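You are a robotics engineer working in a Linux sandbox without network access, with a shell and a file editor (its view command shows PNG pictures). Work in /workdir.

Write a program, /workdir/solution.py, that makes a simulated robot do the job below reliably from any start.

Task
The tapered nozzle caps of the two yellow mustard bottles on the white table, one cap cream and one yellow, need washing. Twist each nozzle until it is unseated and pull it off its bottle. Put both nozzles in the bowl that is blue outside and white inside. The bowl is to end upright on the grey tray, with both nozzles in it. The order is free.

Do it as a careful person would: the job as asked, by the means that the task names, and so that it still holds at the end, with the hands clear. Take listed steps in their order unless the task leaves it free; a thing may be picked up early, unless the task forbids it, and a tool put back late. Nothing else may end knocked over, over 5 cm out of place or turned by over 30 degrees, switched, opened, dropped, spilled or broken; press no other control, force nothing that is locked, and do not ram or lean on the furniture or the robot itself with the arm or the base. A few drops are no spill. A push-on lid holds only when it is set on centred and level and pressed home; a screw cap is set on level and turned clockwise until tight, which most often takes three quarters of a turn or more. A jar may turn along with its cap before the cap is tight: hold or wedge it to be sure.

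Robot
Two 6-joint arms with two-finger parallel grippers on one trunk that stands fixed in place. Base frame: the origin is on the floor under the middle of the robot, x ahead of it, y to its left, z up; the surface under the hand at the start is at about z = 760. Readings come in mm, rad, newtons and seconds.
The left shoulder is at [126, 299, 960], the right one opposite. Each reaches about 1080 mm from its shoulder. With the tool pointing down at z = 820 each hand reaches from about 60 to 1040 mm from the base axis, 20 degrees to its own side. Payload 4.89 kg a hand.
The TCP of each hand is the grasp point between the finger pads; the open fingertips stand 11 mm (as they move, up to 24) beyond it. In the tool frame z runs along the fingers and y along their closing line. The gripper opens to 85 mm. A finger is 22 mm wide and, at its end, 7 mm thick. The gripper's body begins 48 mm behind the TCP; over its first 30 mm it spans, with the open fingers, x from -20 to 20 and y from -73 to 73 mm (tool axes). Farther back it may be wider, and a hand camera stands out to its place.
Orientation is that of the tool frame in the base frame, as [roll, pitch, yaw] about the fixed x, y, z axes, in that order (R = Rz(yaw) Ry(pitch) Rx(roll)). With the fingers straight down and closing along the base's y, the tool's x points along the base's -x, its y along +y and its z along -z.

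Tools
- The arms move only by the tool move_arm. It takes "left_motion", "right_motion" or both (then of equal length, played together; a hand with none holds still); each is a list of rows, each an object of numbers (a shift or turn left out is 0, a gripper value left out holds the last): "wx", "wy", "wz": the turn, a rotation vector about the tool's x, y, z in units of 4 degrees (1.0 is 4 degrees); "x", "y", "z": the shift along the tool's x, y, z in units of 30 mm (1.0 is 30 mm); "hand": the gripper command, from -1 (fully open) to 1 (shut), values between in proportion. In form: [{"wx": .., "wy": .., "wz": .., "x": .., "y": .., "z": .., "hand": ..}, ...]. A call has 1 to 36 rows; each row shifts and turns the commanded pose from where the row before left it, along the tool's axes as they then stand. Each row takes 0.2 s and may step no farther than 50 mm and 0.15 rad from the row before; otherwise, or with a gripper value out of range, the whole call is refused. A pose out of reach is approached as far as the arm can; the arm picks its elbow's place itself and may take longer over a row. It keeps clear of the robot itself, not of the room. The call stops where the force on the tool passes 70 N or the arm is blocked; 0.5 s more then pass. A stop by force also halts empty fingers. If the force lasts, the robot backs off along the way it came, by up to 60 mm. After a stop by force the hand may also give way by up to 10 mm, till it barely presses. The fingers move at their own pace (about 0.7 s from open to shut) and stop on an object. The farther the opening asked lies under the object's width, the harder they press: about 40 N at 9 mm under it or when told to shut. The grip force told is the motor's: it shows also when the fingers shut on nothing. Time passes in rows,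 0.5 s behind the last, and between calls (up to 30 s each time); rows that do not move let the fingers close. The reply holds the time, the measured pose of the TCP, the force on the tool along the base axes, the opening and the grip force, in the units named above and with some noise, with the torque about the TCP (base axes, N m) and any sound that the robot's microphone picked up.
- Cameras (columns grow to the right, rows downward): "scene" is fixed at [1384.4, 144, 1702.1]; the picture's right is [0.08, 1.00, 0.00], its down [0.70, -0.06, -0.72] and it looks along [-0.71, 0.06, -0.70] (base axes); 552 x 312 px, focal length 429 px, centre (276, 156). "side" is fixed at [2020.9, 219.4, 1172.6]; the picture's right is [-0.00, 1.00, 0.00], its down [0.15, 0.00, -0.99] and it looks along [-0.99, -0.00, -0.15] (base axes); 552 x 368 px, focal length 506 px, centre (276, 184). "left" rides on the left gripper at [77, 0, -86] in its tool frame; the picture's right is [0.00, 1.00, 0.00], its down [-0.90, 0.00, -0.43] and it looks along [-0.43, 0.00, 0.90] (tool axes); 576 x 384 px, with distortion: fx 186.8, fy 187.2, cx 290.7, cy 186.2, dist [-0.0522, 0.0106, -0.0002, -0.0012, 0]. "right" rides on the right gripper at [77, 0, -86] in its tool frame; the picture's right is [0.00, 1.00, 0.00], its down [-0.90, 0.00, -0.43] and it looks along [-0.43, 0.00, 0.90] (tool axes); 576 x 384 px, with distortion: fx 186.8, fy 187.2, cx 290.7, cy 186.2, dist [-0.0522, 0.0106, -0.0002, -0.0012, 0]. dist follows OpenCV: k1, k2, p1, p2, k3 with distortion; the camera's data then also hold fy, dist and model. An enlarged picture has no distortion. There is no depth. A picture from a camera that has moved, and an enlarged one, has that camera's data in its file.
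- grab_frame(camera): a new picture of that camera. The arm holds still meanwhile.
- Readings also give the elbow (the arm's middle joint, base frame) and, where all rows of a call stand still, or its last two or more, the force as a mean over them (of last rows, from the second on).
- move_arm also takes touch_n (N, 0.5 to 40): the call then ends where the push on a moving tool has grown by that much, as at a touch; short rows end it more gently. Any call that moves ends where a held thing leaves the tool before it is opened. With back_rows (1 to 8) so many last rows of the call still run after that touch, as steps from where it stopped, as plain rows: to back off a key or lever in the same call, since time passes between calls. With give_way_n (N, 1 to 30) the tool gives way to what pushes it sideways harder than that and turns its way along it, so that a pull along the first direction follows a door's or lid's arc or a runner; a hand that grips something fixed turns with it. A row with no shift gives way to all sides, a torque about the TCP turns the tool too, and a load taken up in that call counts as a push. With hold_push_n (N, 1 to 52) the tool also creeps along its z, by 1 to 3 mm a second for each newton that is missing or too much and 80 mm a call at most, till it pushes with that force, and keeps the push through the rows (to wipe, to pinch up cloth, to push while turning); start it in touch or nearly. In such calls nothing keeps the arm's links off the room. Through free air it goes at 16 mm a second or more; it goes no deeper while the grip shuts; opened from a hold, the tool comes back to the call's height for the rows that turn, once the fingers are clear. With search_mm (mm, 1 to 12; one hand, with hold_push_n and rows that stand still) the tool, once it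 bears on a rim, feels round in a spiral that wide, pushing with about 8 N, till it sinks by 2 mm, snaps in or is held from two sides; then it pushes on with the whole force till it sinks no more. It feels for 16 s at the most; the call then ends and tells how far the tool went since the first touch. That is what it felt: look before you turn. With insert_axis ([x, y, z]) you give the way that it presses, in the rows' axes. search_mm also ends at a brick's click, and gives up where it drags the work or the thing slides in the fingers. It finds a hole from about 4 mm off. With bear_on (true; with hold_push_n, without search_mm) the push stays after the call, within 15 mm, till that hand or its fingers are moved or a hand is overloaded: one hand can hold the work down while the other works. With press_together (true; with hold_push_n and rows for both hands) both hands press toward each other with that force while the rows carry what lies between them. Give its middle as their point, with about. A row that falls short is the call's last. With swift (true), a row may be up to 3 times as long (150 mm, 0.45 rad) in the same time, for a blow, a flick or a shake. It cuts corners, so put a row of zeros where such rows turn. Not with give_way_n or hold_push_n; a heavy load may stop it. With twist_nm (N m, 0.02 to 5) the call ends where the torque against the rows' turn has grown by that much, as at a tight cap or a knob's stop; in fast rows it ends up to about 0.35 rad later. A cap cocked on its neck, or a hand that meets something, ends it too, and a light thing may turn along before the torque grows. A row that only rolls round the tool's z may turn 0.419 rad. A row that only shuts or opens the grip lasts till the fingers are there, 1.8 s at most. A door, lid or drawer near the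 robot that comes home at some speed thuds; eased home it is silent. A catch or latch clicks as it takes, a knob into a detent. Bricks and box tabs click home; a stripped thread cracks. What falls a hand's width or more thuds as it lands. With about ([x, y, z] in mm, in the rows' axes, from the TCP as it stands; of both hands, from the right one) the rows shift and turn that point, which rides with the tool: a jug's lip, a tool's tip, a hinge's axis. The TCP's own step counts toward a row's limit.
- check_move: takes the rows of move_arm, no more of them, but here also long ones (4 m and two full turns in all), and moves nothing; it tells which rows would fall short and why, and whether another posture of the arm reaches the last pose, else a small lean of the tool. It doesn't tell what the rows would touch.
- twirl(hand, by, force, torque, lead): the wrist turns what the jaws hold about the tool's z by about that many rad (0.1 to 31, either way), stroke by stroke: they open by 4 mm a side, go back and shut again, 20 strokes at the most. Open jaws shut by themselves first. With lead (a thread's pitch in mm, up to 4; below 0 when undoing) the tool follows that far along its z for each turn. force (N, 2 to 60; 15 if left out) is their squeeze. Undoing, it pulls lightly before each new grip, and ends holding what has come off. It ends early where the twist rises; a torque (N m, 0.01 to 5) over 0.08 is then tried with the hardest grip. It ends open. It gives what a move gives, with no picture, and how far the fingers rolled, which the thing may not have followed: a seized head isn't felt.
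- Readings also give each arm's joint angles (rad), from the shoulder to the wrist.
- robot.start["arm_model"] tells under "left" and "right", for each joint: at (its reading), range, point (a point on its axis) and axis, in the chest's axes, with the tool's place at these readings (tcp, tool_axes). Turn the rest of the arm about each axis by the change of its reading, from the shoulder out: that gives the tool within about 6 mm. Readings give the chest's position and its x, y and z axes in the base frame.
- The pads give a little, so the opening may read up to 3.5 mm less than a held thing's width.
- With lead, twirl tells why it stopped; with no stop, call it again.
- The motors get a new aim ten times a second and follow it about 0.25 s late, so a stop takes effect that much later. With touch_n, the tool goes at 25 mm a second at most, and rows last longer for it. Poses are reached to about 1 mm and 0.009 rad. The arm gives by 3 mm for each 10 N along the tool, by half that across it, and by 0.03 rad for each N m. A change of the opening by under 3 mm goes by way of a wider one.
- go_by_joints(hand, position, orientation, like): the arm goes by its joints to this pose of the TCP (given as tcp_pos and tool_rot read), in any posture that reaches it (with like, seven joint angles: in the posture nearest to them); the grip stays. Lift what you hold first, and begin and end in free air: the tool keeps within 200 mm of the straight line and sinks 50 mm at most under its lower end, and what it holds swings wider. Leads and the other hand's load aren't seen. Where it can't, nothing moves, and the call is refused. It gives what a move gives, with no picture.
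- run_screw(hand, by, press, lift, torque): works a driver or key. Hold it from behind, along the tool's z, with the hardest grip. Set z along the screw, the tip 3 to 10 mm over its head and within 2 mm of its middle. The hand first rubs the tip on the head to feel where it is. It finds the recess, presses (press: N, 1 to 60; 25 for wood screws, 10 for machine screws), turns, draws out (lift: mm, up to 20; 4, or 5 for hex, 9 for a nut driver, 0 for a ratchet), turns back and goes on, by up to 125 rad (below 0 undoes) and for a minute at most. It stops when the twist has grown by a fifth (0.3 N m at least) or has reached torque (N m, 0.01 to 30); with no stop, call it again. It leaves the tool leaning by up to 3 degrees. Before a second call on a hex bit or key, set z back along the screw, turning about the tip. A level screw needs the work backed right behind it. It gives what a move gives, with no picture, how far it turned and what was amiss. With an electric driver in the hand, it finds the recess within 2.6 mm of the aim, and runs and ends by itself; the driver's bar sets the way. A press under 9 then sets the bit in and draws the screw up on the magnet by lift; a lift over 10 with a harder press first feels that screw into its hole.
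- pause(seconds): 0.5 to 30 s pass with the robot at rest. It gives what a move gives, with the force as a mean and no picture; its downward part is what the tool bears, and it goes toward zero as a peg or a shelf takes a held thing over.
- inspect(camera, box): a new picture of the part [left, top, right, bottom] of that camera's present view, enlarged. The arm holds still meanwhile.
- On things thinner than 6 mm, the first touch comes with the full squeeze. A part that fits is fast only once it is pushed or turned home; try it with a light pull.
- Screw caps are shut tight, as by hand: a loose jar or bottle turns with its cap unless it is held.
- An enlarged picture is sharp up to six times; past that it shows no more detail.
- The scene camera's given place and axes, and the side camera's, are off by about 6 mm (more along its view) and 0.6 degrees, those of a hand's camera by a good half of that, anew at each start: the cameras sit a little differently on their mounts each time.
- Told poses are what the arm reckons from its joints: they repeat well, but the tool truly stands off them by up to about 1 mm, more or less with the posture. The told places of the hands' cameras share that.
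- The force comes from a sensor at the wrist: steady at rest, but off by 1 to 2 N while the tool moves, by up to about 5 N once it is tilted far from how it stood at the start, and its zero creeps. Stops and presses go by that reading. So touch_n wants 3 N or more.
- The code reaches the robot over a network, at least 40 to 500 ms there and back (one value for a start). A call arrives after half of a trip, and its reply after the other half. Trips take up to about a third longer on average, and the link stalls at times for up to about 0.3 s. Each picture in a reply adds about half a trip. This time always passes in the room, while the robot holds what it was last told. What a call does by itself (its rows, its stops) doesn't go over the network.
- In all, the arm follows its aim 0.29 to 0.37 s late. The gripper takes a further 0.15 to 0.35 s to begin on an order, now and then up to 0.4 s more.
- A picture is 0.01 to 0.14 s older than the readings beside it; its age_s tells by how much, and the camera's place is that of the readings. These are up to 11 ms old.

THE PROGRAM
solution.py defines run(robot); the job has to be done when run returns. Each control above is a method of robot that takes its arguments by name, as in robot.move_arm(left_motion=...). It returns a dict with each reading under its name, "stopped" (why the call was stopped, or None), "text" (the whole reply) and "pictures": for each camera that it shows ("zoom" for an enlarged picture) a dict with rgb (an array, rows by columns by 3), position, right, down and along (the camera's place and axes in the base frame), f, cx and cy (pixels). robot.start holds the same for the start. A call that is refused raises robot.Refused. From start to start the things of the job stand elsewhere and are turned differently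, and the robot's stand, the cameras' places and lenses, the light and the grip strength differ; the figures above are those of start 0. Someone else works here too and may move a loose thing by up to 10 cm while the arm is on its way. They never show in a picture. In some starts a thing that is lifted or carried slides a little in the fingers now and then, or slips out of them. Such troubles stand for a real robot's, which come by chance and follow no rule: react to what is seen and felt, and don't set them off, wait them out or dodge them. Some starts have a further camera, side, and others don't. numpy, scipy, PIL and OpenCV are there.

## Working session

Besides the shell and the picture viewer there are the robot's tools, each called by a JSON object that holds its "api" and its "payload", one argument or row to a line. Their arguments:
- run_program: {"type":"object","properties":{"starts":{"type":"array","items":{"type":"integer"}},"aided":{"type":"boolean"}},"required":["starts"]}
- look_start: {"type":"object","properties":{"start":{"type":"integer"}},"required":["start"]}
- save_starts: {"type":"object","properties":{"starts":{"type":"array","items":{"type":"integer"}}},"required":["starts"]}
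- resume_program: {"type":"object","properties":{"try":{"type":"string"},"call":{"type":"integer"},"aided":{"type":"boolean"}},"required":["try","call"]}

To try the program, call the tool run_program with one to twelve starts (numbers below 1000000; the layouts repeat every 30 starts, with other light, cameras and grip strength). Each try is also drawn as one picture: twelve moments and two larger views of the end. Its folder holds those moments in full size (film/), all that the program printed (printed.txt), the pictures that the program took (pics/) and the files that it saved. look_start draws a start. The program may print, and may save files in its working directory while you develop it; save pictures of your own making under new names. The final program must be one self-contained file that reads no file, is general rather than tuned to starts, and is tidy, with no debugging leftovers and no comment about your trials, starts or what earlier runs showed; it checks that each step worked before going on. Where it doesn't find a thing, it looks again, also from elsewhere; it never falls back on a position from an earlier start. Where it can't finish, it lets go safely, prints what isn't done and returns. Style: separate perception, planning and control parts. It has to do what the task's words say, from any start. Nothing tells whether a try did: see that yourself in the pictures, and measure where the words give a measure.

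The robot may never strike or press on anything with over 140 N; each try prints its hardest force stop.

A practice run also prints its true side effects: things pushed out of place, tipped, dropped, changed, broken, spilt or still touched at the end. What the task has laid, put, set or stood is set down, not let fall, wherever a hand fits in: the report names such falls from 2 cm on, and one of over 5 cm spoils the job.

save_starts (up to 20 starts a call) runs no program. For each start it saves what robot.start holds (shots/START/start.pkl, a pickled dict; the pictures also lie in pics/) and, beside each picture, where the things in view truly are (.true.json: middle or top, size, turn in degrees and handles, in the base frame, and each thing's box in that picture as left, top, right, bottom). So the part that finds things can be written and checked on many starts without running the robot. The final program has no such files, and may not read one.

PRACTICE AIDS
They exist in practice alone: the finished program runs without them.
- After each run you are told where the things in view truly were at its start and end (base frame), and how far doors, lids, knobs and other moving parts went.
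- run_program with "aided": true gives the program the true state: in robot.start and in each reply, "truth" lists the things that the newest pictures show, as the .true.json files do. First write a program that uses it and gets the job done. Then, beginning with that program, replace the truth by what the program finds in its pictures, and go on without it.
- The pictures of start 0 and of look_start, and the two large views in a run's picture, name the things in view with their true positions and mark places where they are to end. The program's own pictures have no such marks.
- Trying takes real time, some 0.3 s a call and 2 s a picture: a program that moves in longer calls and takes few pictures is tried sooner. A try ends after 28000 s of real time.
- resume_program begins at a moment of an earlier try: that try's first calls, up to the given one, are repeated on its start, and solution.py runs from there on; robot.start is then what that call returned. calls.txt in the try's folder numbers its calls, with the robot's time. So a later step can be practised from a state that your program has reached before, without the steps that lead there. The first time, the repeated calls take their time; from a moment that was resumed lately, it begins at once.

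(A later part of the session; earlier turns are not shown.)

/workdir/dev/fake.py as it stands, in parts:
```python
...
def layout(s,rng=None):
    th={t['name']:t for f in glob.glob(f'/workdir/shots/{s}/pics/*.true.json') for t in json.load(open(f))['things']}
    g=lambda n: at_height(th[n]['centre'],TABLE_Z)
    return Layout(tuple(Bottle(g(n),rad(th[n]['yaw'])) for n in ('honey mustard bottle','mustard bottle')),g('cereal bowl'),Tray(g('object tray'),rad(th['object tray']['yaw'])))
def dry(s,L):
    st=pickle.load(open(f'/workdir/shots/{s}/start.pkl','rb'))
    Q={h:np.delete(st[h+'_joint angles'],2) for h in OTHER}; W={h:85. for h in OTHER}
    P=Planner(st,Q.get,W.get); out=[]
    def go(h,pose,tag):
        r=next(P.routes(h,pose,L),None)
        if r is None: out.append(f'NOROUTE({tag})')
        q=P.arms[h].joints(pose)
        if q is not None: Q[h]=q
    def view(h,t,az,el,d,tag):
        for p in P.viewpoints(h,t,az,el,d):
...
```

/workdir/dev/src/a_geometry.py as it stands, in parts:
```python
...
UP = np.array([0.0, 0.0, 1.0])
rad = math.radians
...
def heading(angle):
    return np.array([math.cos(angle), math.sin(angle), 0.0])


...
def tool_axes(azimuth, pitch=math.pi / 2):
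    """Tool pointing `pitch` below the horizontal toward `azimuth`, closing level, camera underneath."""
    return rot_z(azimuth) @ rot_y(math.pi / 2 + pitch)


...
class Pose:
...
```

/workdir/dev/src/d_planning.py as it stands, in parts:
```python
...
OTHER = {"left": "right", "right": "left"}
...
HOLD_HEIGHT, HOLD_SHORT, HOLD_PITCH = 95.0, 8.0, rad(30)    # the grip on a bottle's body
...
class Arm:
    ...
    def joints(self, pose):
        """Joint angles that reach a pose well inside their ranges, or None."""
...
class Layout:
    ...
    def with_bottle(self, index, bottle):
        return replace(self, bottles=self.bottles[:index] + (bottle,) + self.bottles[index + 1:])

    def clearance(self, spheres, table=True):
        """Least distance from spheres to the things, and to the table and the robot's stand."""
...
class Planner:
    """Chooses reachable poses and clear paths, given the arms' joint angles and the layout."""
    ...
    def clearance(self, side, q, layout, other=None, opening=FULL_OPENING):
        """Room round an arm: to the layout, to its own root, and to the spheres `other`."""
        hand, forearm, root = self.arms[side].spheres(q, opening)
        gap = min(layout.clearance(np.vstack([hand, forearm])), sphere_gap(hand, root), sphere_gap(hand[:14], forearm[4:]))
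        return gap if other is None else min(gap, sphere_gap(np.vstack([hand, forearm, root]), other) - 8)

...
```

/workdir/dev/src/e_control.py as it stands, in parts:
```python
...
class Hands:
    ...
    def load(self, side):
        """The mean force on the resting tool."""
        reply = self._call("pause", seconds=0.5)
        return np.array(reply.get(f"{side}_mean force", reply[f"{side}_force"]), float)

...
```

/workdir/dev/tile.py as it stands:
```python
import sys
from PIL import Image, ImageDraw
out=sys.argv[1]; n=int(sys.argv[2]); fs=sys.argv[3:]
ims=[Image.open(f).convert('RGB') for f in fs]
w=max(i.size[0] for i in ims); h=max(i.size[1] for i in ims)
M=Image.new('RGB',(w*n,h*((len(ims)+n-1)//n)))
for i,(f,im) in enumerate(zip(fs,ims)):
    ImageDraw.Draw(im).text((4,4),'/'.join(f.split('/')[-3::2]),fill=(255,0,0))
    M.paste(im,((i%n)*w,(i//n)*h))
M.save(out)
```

View /workdir/runs/008_start0/film.png

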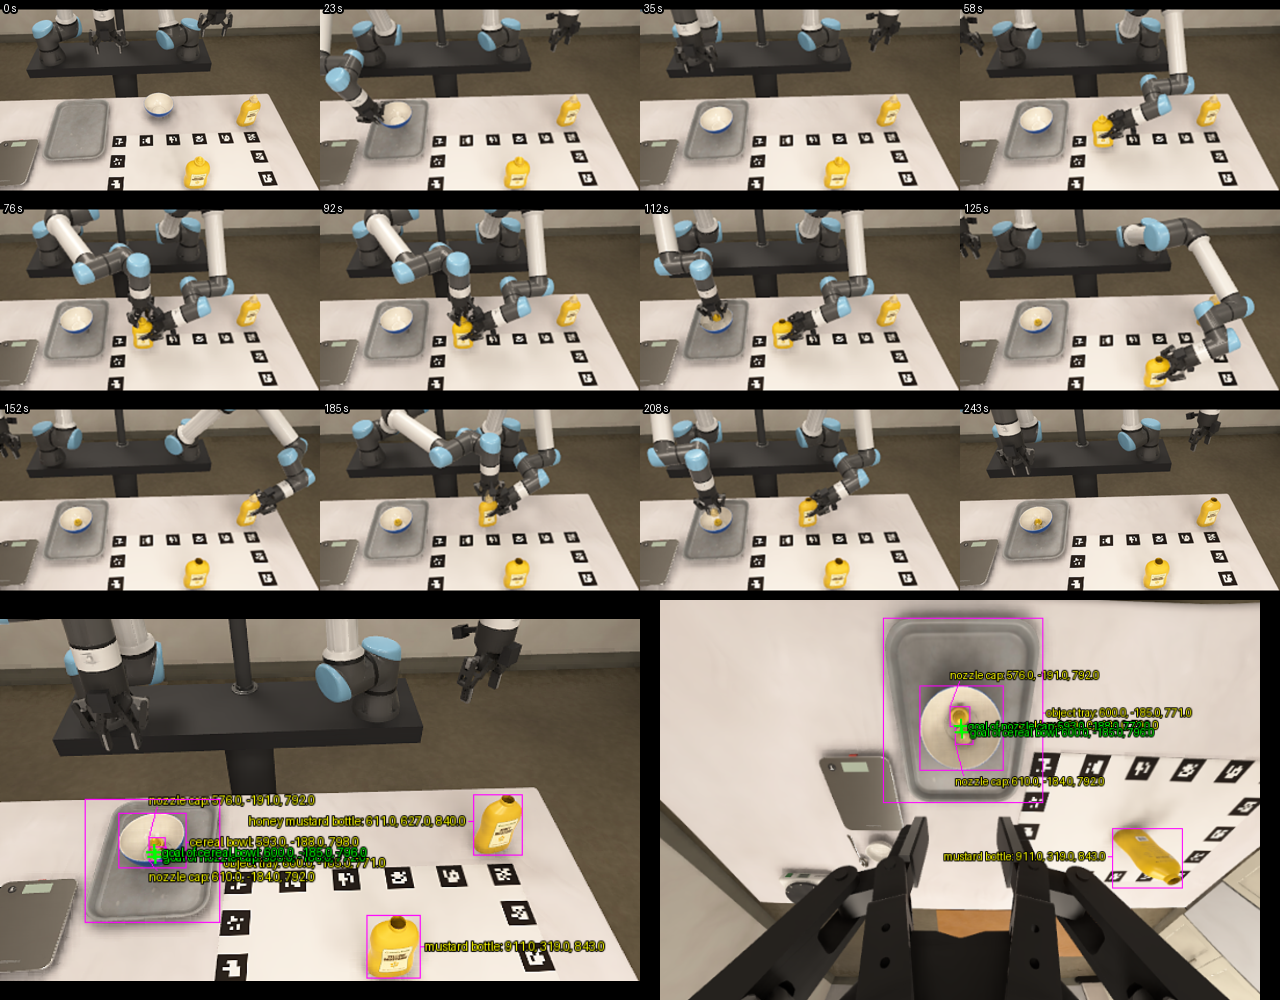

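```bash
cd /workdir; cut -c1-230 runs/008_start0/printed.txt | head -150
```

```text
      est bottle 0 [913.6 324.1] -89.5 True
      est bottle 1 [613.2 633.2] -77.5 True
      est bowl [512.  207.6 761. ]
      est tray [ 610. -175.] 0
      truth ('honey ', [609, 627, 840], 102, 0) ('nozzle', [609, 627, 929], 102, 0) ('mustar', [912, 320, 843], 90, 0) ('nozzle', [912, 320, 932], 90, 0) ('cereal', [515, 203, 794], -94, 0) ('object', [600, -185, 771], 0, 0)
#2 2.6 travel<views move_arm R 6  [604.1, -175.3, 1113.9] F [-0.1, 0.6, -0.3] T [-0.09, 0.0, 0.03] w 85.2 0.1 
#3  views<look_at_tray grab_frame {'camera': 'right'}
      truth ('scale ', [658, -435, 770], 999, None)
      est tray [ 596. -185.] 0
#5 4.8 travel<park move_arm L 5  [490.3, 550.5, 1129.3] F [-0.4, -0.2, 0.4] T [0.01, -0.05, 0.0] w 85.2 0.0 
#7 8.0 travel<views move_arm R 12  [489.7, 194.3, 1055.6] F [-0.5, 1.1, 0.9] T [-0.19, -0.05, -0.06] w 85.2 0.1 
#8  views<look_at_bowl grab_frame {'camera': 'right'}
      est bowl [512.  204.6 761. ]
#9 9.7 take_bowl<move_bowl move_arm R 1 -0.2941176470588236 [490.0, 194.2, 1055.7] F [-0.6, 0.8, -0.1] T [-0.13, -0.1, -0.06] w 55.2 0.2 
#11 11.6 travel<take_bowl move_arm R 6  [558.5, 124.1, 900.2] F [-0.6, 0.7, -0.7] T [-0.08, -0.08, 0.0] w 55.2 0.2 
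#12  take_bowl<move_bowl grab_frame {'camera': 'right'}
      est bowl [513.5 201.6 761. ]
#13 15.4 take_bowl<move_bowl move_arm R 13  [550.0, 138.7, 828.0] F [-0.3, 0.7, -1.1] T [-0.05, -0.04, 0.02] w 55.2 0.1 
#14 17.3 take_bowl<move_bowl move_arm R 1 1.0 [550.2, 138.6, 828.1] F [0.9, 0.5, -0.2] T [-0.05, -0.02, -0.04] w 10.4 39.5 
      truth ('cereal', [511, 202, 794], -90, 0)
#15 18.9 move_bowl<bowl_to_tray move_arm R 5  [549.7, 138.3, 870.0] F [0.1, 1.1, -3.9] T [-0.35, -0.12, 0.01] w 10.4 40.0 
      truth ('cereal', [511, 201, 833], -91, 2)
#17 23.5 carry_bowl<move_bowl move_arm R 19  [631.2, -248.3, 869.7] F [-1.3, 0.6, -3.2] T [-0.3, -0.31, -0.02] w 10.4 39.4 
      truth ('cereal', [593, -185, 832], -91, 2) ('kitche', [770, -435, 769], -90, 0) ('kitche', [684, -490, 779], 999, None) ('dip di', [960, -435, 775], 0, 0)
      est bowl [ 596. -185.  761.]
#18  move_bowl<bowl_to_tray grab_frame {'camera': 'right'}
#19 25.3 move_bowl<bowl_to_tray move_arm R 4  [632.0, -248.1, 850.5] F [-0.3, 1.1, -4.0] T [-0.31, -0.15, 0.02] w 10.4 39.8 
      truth ('cereal', [594, -185, 813], -91, 3)
#20 28.2 move_bowl<bowl_to_tray move_arm R 15  [631.8, -248.9, 833.6] F [-0.2, 0.3, -3.2] T [-0.21, -0.13, 0.01] w 10.0 40.1 STOP stopped in row 12 (right hand): the force on the tool changed by as much as was asked; the commanded
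      truth ('cereal', [593, -185, 798], -91, 1)
      est bowl [ 596. -185.  768.]
#21 29.7 move_bowl<bowl_to_tray move_arm R 1 0.05882352941176472 [631.9, -248.9, 833.7] F [-0.4, 0.4, -0.8] T [-0.04, -0.06, 0.01] w 40.4 0.0 
      truth ('cereal', [594, -185, 798], -90, 0)
#22 31.4 move_bowl<bowl_to_tray move_arm R 5  [641.2, -264.6, 901.3] F [-0.9, 0.5, -0.9] T [-0.05, -0.11, -0.04] w 40.4 0.1 
#23 33.0 move_bowl<bowl_to_tray move_arm R 1 -1.0 [641.2, -264.6, 901.3] F [-0.9, 0.5, -0.9] T [-0.05, -0.11, -0.03] w 85.2 0.1 
#25 35.1 travel<views move_arm R 7  [588.7, -185.4, 1114.6] F [0.0, 0.2, -0.4] T [-0.06, 0.01, 0.0] w 85.2 0.0 
#26  views<look_at_tray grab_frame {'camera': 'right'}
      est tray [ 596. -185.] 0
      est bowl [ 591.5 -183.5  768. ]
#28 38.1 travel<park move_arm R 8  [488.9, -400.1, 1130.8] F [-0.5, 0.6, 0.3] T [-0.1, -0.04, -0.01] w 85.2 0.1 
#30 41.9 travel<views move_arm L 14  [894.7, 355.8, 1065.0] F [0.0, -0.4, 0.7] T [0.14, 0.03, 0.04] w 85.2 0.1 
#31  views<look_at_bottle grab_frame {'camera': 'left'}
      est bottle 0 [910.1 320.2] 90.5 True
#33 44.5 travel<take_bottle move_arm L 8  [909.1, 387.7, 992.0] F [-2.6, -1.3, 1.1] T [0.31, -0.15, 0.44] w 85.2 0.1 
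#35  take_bottle<uncap grab_frame {'camera': 'left'}
      est bottle 0 [909.3 319. ] 90.4 True
#36 51.8 take_bottle<uncap move_arm L 30  [909.8, 327.1, 855.7] F [-2.3, -0.7, 1.8] T [0.37, -0.13, 0.42] w 85.2 0.2 
#37  take_bottle<uncap grab_frame {'camera': 'left'}
#38 54.0 take_bottle<uncap move_arm L 1 1.0 [910.1, 327.2, 856.1] F [-1.5, -1.0, 1.4] T [0.33, -0.08, 0.39] w 54.3 39.4 
      truth ('mustar', [910, 320, 843], 89, 0) ('nozzle', [910, 320, 932], 89, 0)
#40 57.9 carry_bottle<uncap move_arm L 16  [710.4, 127.3, 868.1] F [-2.1, 0.0, -3.5] T [0.25, -0.11, 0.38] w 54.3 39.7 
      truth ('mustar', [710, 120, 855], 89, 0) ('nozzle', [710, 121, 944], 89, 0)
      est bottle 0 [710. 120.] 90.4 True
#41 60.1 carry_bottle<uncap move_arm L 12  [710.2, 127.0, 856.2] F [-2.1, -0.6, -2.6] T [0.36, -0.12, 0.4] w 54.3 39.5 STOP stopped in row 8 (left hand): the force on the tool changed by as much as was asked; the commanded pose no
      truth ('mustar', [710, 120, 843], 89, 0) ('nozzle', [710, 120, 932], 89, 0)
#42 61.4 uncap move_arm L 1 -0.6470588235294117 [710.2, 127.0, 856.3] F [-1.5, -0.4, 1.3] T [0.29, -0.08, 0.32] w 69.9 0.1 
#43 63.4 uncap move_arm L 1 1.0 [710.4, 127.0, 856.3] F [-1.6, -0.2, 1.4] T [0.28, -0.09, 0.37] w 54.3 39.3 
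#44 64.9 take_cap<uncap move_arm R 1 -0.45882352941176463 [489.2, -400.0, 1130.6] F [0.1, 0.4, -0.2] T [-0.06, 0.03, 0.0] w 62.4 0.0 
#46 69.6 travel<take_cap move_arm R 20  [710.9, 119.4, 995.1] F [-0.5, 0.2, -0.4] T [-0.04, -0.09, -0.01] w 62.4 0.1 
#47  take_cap<uncap grab_frame {'camera': 'right'}
#48 72.2 take_cap<uncap move_arm R 8  [710.6, 119.6, 995.6] F [-0.5, 0.1, 0.2] T [-0.03, -0.07, 0.01] w 62.4 0.1 
#49  take_cap<uncap grab_frame {'camera': 'right'}
      est bottle 0 [708.9 119.6] -93.0 True
#50 73.6 take_cap<uncap move_arm R 1  [709.8, 118.7, 976.0] F [0.2, -0.5, 0.4] T [0.05, 0.03, 0.02] w 62.4 0.0 
#51 75.9 take_cap<uncap move_arm R 8  [709.8, 118.8, 935.5] F [0.3, 0.3, -0.3] T [-0.07, 0.06, 0.02] w 62.4 0.0 
#52 77.9 take_cap<uncap move_arm R 1 1.0 [709.7, 118.8, 935.5] F [-0.4, 0.4, -0.3] T [-0.06, -0.03, 0.1] w 36.8 39.0 
#53 85.8 unscrew<uncap move_arm R 36  [709.4, 119.3, 938.5] F [-0.8, 1.9, -2.3] T [0.18, 0.05, -0.05] w 36.8 38.4 
      truth ('mustar', [710, 119, 843], 89, 0) ('nozzle', [710, 119, 935], 33, 0)
#54 87.0 unscrew<uncap move_arm R 1 -0.17647058823529416 [709.8, 118.7, 939.5] F [0.0, 0.3, -0.1] T [-0.07, 0.0, 0.0] w 50.8 0.1 
      truth ('mustar', [710, 120, 843], 89, 0) ('nozzle', [710, 120, 935], 33, 0)
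#55 90.3 unscrew<uncap move_arm R 13  [709.9, 118.7, 939.6] F [-0.4, 0.2, 0.4] T [-0.04, -0.05, 0.02] w 50.4 0.0 
#56 92.3 unscrew<uncap move_arm R 1 1.0 [709.8, 118.8, 939.6] F [0.2, -0.2, -0.1] T [0.05, 0.05, 0.01] w 36.8 39.9 
#57 97.6 unscrew<uncap move_arm R 23  [710.5, 119.3, 941.3] F [1.0, 2.3, 0.2] T [0.1, -0.1, 0.02] w 36.8 39.8 
      truth ('mustar', [710, 119, 843], 89, 0) ('nozzle', [710, 119, 937], -132, 0)
#58 98.7 cap_comes_off<unscrew pause {'seconds': 0.5} [0.84, 2.54, -0.01] [-3.58, -2.06, 2.28]
#59 100.7 cap_comes_off<unscrew move_arm R 7  [710.3, 118.9, 951.7] F [0.0, 0.5, -0.1] T [-0.09, 0.0, -0.01] w 36.8 39.8 
      truth ('mustar', [710, 120, 843], 89, 0) ('nozzle', [709, 118, 947], -132, 0)
#60 101.8 cap_comes_off<unscrew pause {'seconds': 0.5} [0.12, 0.24, -0.35] [-2.03, -1.15, 1.24]
#61 103.5 cap_comes_off<unscrew move_arm R 5  [710.1, 118.9, 971.7] F [-0.9, 1.0, -0.7] T [-0.16, -0.14, -0.02] w 36.8 39.2 
      truth ('nozzle', [709, 118, 967], -132, 0)
      est bottle 0 [708.9 119.6] -93.0 False
#63 107.0 travel<put_cap_in_bowl move_arm R 14  [592.8, -184.2, 887.7] F [0.5, 0.2, -0.6] T [-0.02, 0.08, 0.01] w 36.8 39.5 
      truth ('nozzle', [592, -184, 884], 176, 0) ('kitche', [770, -435, 769], -90, 0)
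#64  put_cap_in_bowl<uncap grab_frame {'camera': 'right'}
      est bowl [ 591.5 -186.5  768. ]
#65 108.3 put_cap_in_bowl<uncap move_arm R 2  [573.3, -191.0, 887.6] F [0.2, 0.1, 0.0] T [-0.04, 0.03, 0.0] w 36.8 39.8 
      truth ('nozzle', [572, -191, 884], 176, 0)
#66 111.5 put_cap_in_bowl<uncap move_arm R 13  [573.8, -190.8, 826.1] F [-0.9, 0.2, 0.1] T [-0.06, -0.11, 0.0] w 36.8 39.1 
      truth ('nozzle', [572, -191, 822], 176, 0)
#67 115.2 put_cap_in_bowl<uncap move_arm R 16  [574.1, -190.3, 801.8] F [0.8, 1.5, 0.0] T [-0.05, -0.01, 0.02] w 36.8 39.7 STOP stopped in row 15 (right hand): the force on the tool changed by as much as was asked; the commanded p
      truth ('nozzle', [573, -190, 798], 176, 0)
#68 116.4 put_cap_in_bowl<uncap move_arm R 1 -0.08235294117647052 [573.9, -191.0, 802.2] F [-0.5, -0.3, 0.3] T [0.0, -0.08, -0.01] w 45.6 0.0 
      truth ('nozzle', [576, -191, 792], 178, 8) ('cereal', [593, -188, 798], -88, 0)
#69 118.7 put_cap_in_bowl<uncap move_arm R 8  [573.4, -191.4, 911.5] F [-0.3, 0.2, -0.5] T [-0.03, -0.02, 0.0] w 46.0 0.1 
#71 121.2 travel<park move_arm R 9  [490.3, -400.3, 1129.3] F [-0.3, 0.1, -0.8] T [-0.02, -0.03, 0.0] w 46.0 0.0 
#73 125.2 carry_bottle<uncap move_arm L 16  [910.4, 326.0, 866.8] F [-2.0, -0.7, -3.2] T [0.29, -0.11, 0.38] w 54.3 39.8 
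      truth ('mustar', [911, 319, 854], 93, 0)
      est bottle 0 [909.3 319. ] -89.6 False
#74 127.3 carry_bottle<uncap move_arm L 13  [910.2, 326.2, 856.4] F [-2.1, -0.1, -1.7] T [0.35, -0.12, 0.41] w 54.3 39.5 STOP stopped in row 8 (left hand): the force on the tool changed by as much as was asked; the commanded pose 
      truth ('mustar', [911, 319, 843], 93, 0)
#75 128.8 release_bottle<uncap move_arm L 1 -1.0 [910.2, 326.1, 856.5] F [-2.2, -0.6, 1.5] T [0.32, -0.11, 0.42] w 85.2 0.0 
#76 131.4 release_bottle<uncap move_arm L 10  [906.6, 386.1, 991.0] F [-2.0, -0.2, 0.8] T [0.22, -0.12, 0.37] w 85.2 0.0 
#78 133.8 travel<views move_arm L 8  [889.8, 349.8, 1065.1] F [-0.8, 0.1, 0.2] T [0.04, -0.08, 0.06] w 85.2 0.1 
#79  views<look_at_bottle grab_frame {'camera': 'left'}
      est bottle 0 [910.3 318.6] -86.8 False
#81 138.3 travel<views move_arm L 13  [606.8, 669.5, 1062.9] F [0.1, -0.5, 0.6] T [0.15, 0.03, 0.04] w 85.2 0.0 
#82 140.0 travel<views move_arm L 1  [604.6, 669.7, 1065.1] F [0.2, -0.2, 0.2] T [0.09, 0.04, 0.03] w 85.2 0.0 
#83  views<look_at_bottle grab_frame {'camera': 'left'}
      est bottle 1 [607.6 627.1] 102.8 True
#85 142.3 travel<take_bottle move_arm L 6  [591.7, 693.7, 991.7] F [-2.0, -0.5, 1.3] T [0.3, -0.07, 0.37] w 85.2 0.0 
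#87  take_bottle<uncap grab_frame {'camera': 'left'}
      est bottle 1 [607.8 626.8] 101.8 True
#88 149.7 take_bottle<uncap move_arm L 30  [605.1, 633.5, 856.5] F [-2.1, -0.3, 1.5] T [0.31, -0.07, 0.4] w 85.2 0.0 
#89  take_bottle<uncap grab_frame {'camera': 'left'}
#90 152.0 take_bottle<uncap move_arm L 1 1.0 [605.3, 634.0, 857.0] F [-1.3, -0.2, 4.6] T [0.24, -0.04, 0.42] w 54.3 39.9 
      truth ('honey ', [607, 627, 840], 102, 1) ('nozzle', [605, 626, 929], 102, 1)
#92 157.0 carry_bottle<uncap move_arm L 21  [586.6, 248.3, 869.0] F [-2.3, 0.1, -3.5] T [0.23, -0.08, 0.39] w 54.3 40.0 
      truth ('honey ', [588, 241, 853], 102, 1) ('nozzle', [586, 241, 941], 102, 1)
      est bottle 1 [590. 240.] 101.8 True
#93 159.2 carry_bottle<uncap move_arm L 12  [587.0, 247.9, 857.0] F [-1.7, -0.7, -2.1] T [0.33, -0.04, 0.36] w 54.3 39.9 STOP stopped in row 8 (left hand): the force on the tool changed by as much as was asked; the commanded pose 
      truth ('honey ', [589, 241, 840], 102, 1) ('nozzle', [587, 240, 929], 102, 1)
#94 160.5 uncap move_arm L 1 -0.6470588235294117 [587.0, 247.9, 857.1] F [-1.9, -0.5, 1.1] T [0.28, -0.08, 0.37] w 69.9 0.1 
      truth ('honey ', [591, 241, 840], 102, 0) ('nozzle', [591, 241, 929], 102, 0)
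#95 162.5 uncap move_arm L 1 1.0 [587.5, 248.3, 857.5] F [0.1, -0.9, 3.8] T [0.24, -0.16, 0.4] w 54.3 39.1 
      truth ('honey ', [589, 241, 840], 102, 1) ('nozzle', [588, 241, 929], 102, 1)
#96 163.8 take_cap<uncap move_arm R 1 -0.45882352941176463 [490.3, -400.3, 1129.3] F [0.5, 0.6, -0.3] T [-0.11, 0.07, -0.03] w 62.0 0.1 
#98 169.5 travel<take_cap move_arm R 24  [590.6, 241.0, 996.1] F [0.0, 0.2, 0.0] T [-0.03, -0.02, 0.0] w 62.0 0.0 
#99  take_cap<uncap grab_frame {'camera': 'right'}
#100 172.1 take_cap<uncap move_arm R 8  [591.2, 240.3, 996.1] F [-0.5, 0.4, -0.2] T [-0.08, -0.09, -0.01] w 62.0 0.0 
#101  take_cap<uncap grab_frame {'camera': 'right'}
      est bottle 1 [588.1 241.1] 101.5 True
#102 173.4 take_cap<uncap move_arm R 1  [588.7, 241.7, 976.2] F [-0.4, 0.4, 0.3] T [-0.08, -0.02, 0.0] w 62.0 0.0 
#103 175.6 take_cap<uncap move_arm R 8  [588.8, 241.3, 936.1] F [-0.1, 0.0, -0.1] T [-0.01, 0.0, -0.01] w 62.0 0.0 
#104 177.5 take_cap<uncap move_arm R 1 1.0 [588.7, 241.4, 936.2] F [-0.4, 0.7, 0.7] T [-0.07, 0.01, -0.04] w 36.8 39.6 
#105 185.3 unscrew<uncap move_arm R 36  [588.0, 242.0, 939.4] F [-2.7, -0.7, 1.1] T [0.27, 0.34, -0.04] w 36.8 40.2 
      truth ('honey ', [588, 242, 840], 102, 1) ('nozzle', [587, 242, 932], 48, 1)
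#106 186.6 unscrew<uncap move_arm R 1 -0.17647058823529416 [589.0, 242.2, 939.4] F [-0.2, 0.1, -0.1] T [-0.05, -0.03, -0.01] w 50.8 0.0 
      truth ('honey ', [588, 241, 840], 102, 0) ('nozzle', [587, 241, 932], 48, 0)
#107 189.9 unscrew<uncap move_arm R 13  [588.9, 241.9, 939.9] F [-0.3, -0.2, 0.1] T [0.01, -0.06, -0.01] w 50.8 0.0 
#108 191.8 unscrew<uncap move_arm R 1 1.0 [589.0, 242.0, 940.3] F [-2.8, 0.3, 0.8] T [-0.02, 0.09, -0.03] w 36.8 40.1 
      truth ('nozzle', [588, 241, 932], 48, 0)
#109 197.0 unscrew<uncap move_arm R 23  [588.5, 240.7, 941.9] F [-2.5, -3.1, -0.6] T [-0.1, 0.16, 0.01] w 36.8 39.8 
      truth ('honey ', [589, 242, 840], 102, 0) ('nozzle', [589, 242, 934], -116, 1)
#110 198.1 cap_comes_off<unscrew pause {'seconds': 0.5} [-2.81, -3.14, -0.65] [0.41, 1.94, 1.47]
#111 200.2 cap_comes_off<unscrew move_arm R 7  [589.3, 241.9, 952.1] F [0.0, 0.0, -0.5] T [0.02, -0.02, -0.01] w 36.8 39.6 
      truth ('honey ', [588, 241, 840], 102, 1) ('nozzle', [590, 243, 944], -116, 1)
#112 201.2 cap_comes_off<unscrew pause {'seconds': 0.5} [-0.14, -0.01, -0.45] [-2.2, -0.05, 2.25]
#113 202.9 cap_comes_off<unscrew move_arm R 5  [589.0, 241.7, 971.5] F [0.1, 0.2, -0.6] T [-0.06, 0.01, 0.0] w 36.8 40.0 
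      truth ('nozzle', [589, 243, 964], -116, 1)
      est bottle 1 [588.1 241.1] 101.5 False
```

```bash
cd /workdir/dev; export OMP_NUM_THREADS=1 OPENBLAS_NUM_THREADS=1
cat > dbg11.py <<'E'
from fake import *
s=11; L=layout(s)
st=pickle.load(open(f'/workdir/shots/{s}/start.pkl','rb'))
Q={h:np.delete(st[h+'_joint angles'],2) for h in OTHER}; W={h:85. for h in OTHER}
P=Planner(st,Q.get,W.get); A=P.arms['left']; print(A.base,A.low*100,A.high*100)
np.set_printoptions(precision=2)
L=replace(L,bowl=L.tray.middle); b=L.bottles[0]; O=L.with_bottle(0,None)
lo,hi=A.low.copy(),A.high.copy(); A.low=A.low-5;A.high=A.high+5
for az in range(-180,180,10):
    g=Pose(b.foot+95*UP-8*heading(rad(az)),tool_axes(rad(az),HOLD_PITCH)); q=A.joints(g)
    print(az,q, None if q is None else (round(P.clearance('left',q,O)), ((q>lo)&(q<hi)).all()))
E
python3 dbg11.py; python3 tile.py /tmp/t.png 3 $(for s in 1 2 9 11 14 27; do ls ../shots/$s/pics/*side.png; done)
```

```text
[ 60. 420. 960.] [-291. -160.   25. -109. -291. -299.] [291. 189. 280. 470. 291. 299.]
-180 [-0.42  0.69  1.49  1.18  1.93  2.92] (51, np.True_)
-170 [-0.47  0.71  1.46  1.14  1.83  2.99] (51, np.True_)
-160 [-0.53  0.71  1.45  1.12  1.73  3.05] (51, np.False_)
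-150 [-0.59  0.7   1.46  1.12  1.63  3.11] (51, np.False_)
-140 [-0.65  0.69  1.49  1.13  1.52 -3.12] (51, np.False_)
-130 [-0.7   0.67  1.53  1.16  1.43 -3.06] (51, np.False_)
-120 [-0.76  0.63  1.59  1.2   1.33 -3.  ] (51, np.False_)
-110 [-0.82  0.59  1.67  1.25  1.23 -2.93] (51, np.True_)
-100 [-0.88  0.55  1.76  1.32  1.13 -2.87] (51, np.True_)
-90 [-0.94  0.5   1.85  1.4   1.03 -2.79] (51, np.True_)
-80 [-1.    0.44  1.96  1.5   0.94 -2.71] (51, np.True_)
-70 [-1.05  0.38  2.07  1.62  0.85 -2.61] (51, np.True_)
-60 [-1.1   0.32  2.2   1.76  0.76 -2.48] (51, np.True_)
-50 [-1.14  0.26  2.32  1.95  0.67 -2.33] (51, np.True_)
-40 [-1.18  0.22  2.46  2.2   0.6  -2.13] (51, np.True_)
-30 [-1.2   0.22  2.59  2.55  0.54 -1.88] (51, np.True_)
-20 [-1.21  0.31  2.71  3.03  0.52 -1.56] (34, np.True_)
-10 [-1.2   0.5   2.79  3.61  0.56 -1.19] (7, np.True_)
0 [-1.15  0.71  2.81  4.14  0.66 -0.84] (7, np.False_)
10 [-1.05  0.83  2.81  4.47  0.84 -0.54] (-2, np.False_)
20 [-0.9   0.86  2.79  4.62  1.1  -0.3 ] (-15, np.True_)
30 [-0.72  0.83  2.74  4.62  1.4  -0.1 ] (-8, np.True_)
40 [-0.54  0.78  2.69  4.51  1.71  0.08] (15, np.True_)
50 [-0.39  0.73  2.62  4.35  1.99  0.26] (50, np.True_)
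60 [-0.28  0.69  2.56  4.13  2.22  0.45] (44, np.True_)
70 [-0.2   0.64  2.49  3.86  2.4   0.69] (42, np.True_)
80 [-0.15  0.58  2.43  3.51  2.53  0.97] (29, np.True_)
90 [-0.13  0.51  2.35  3.09  2.6   1.31] (26, np.True_)
100 [-0.13  0.46  2.25  2.63  2.62  1.66] (24, np.True_)
110 [-0.14  0.45  2.13  2.23  2.58  1.97] (15, np.True_)
120 [-0.16  0.47  2.    1.93  2.51  2.22] (15, np.True_)
130 [-0.19  0.52  1.88  1.7   2.43  2.41] (21, np.True_)
140 [-0.23  0.56  1.77  1.53  2.33  2.56] (31, np.True_)
150 [-0.27  0.6   1.68  1.4   2.24  2.67] (43, np.True_)
160 [-0.31  0.64  1.6   1.3   2.13  2.77] (51, np.True_)
170 [-0.36  0.67  1.54  1.23  2.03  2.85] (51, np.True_)
```

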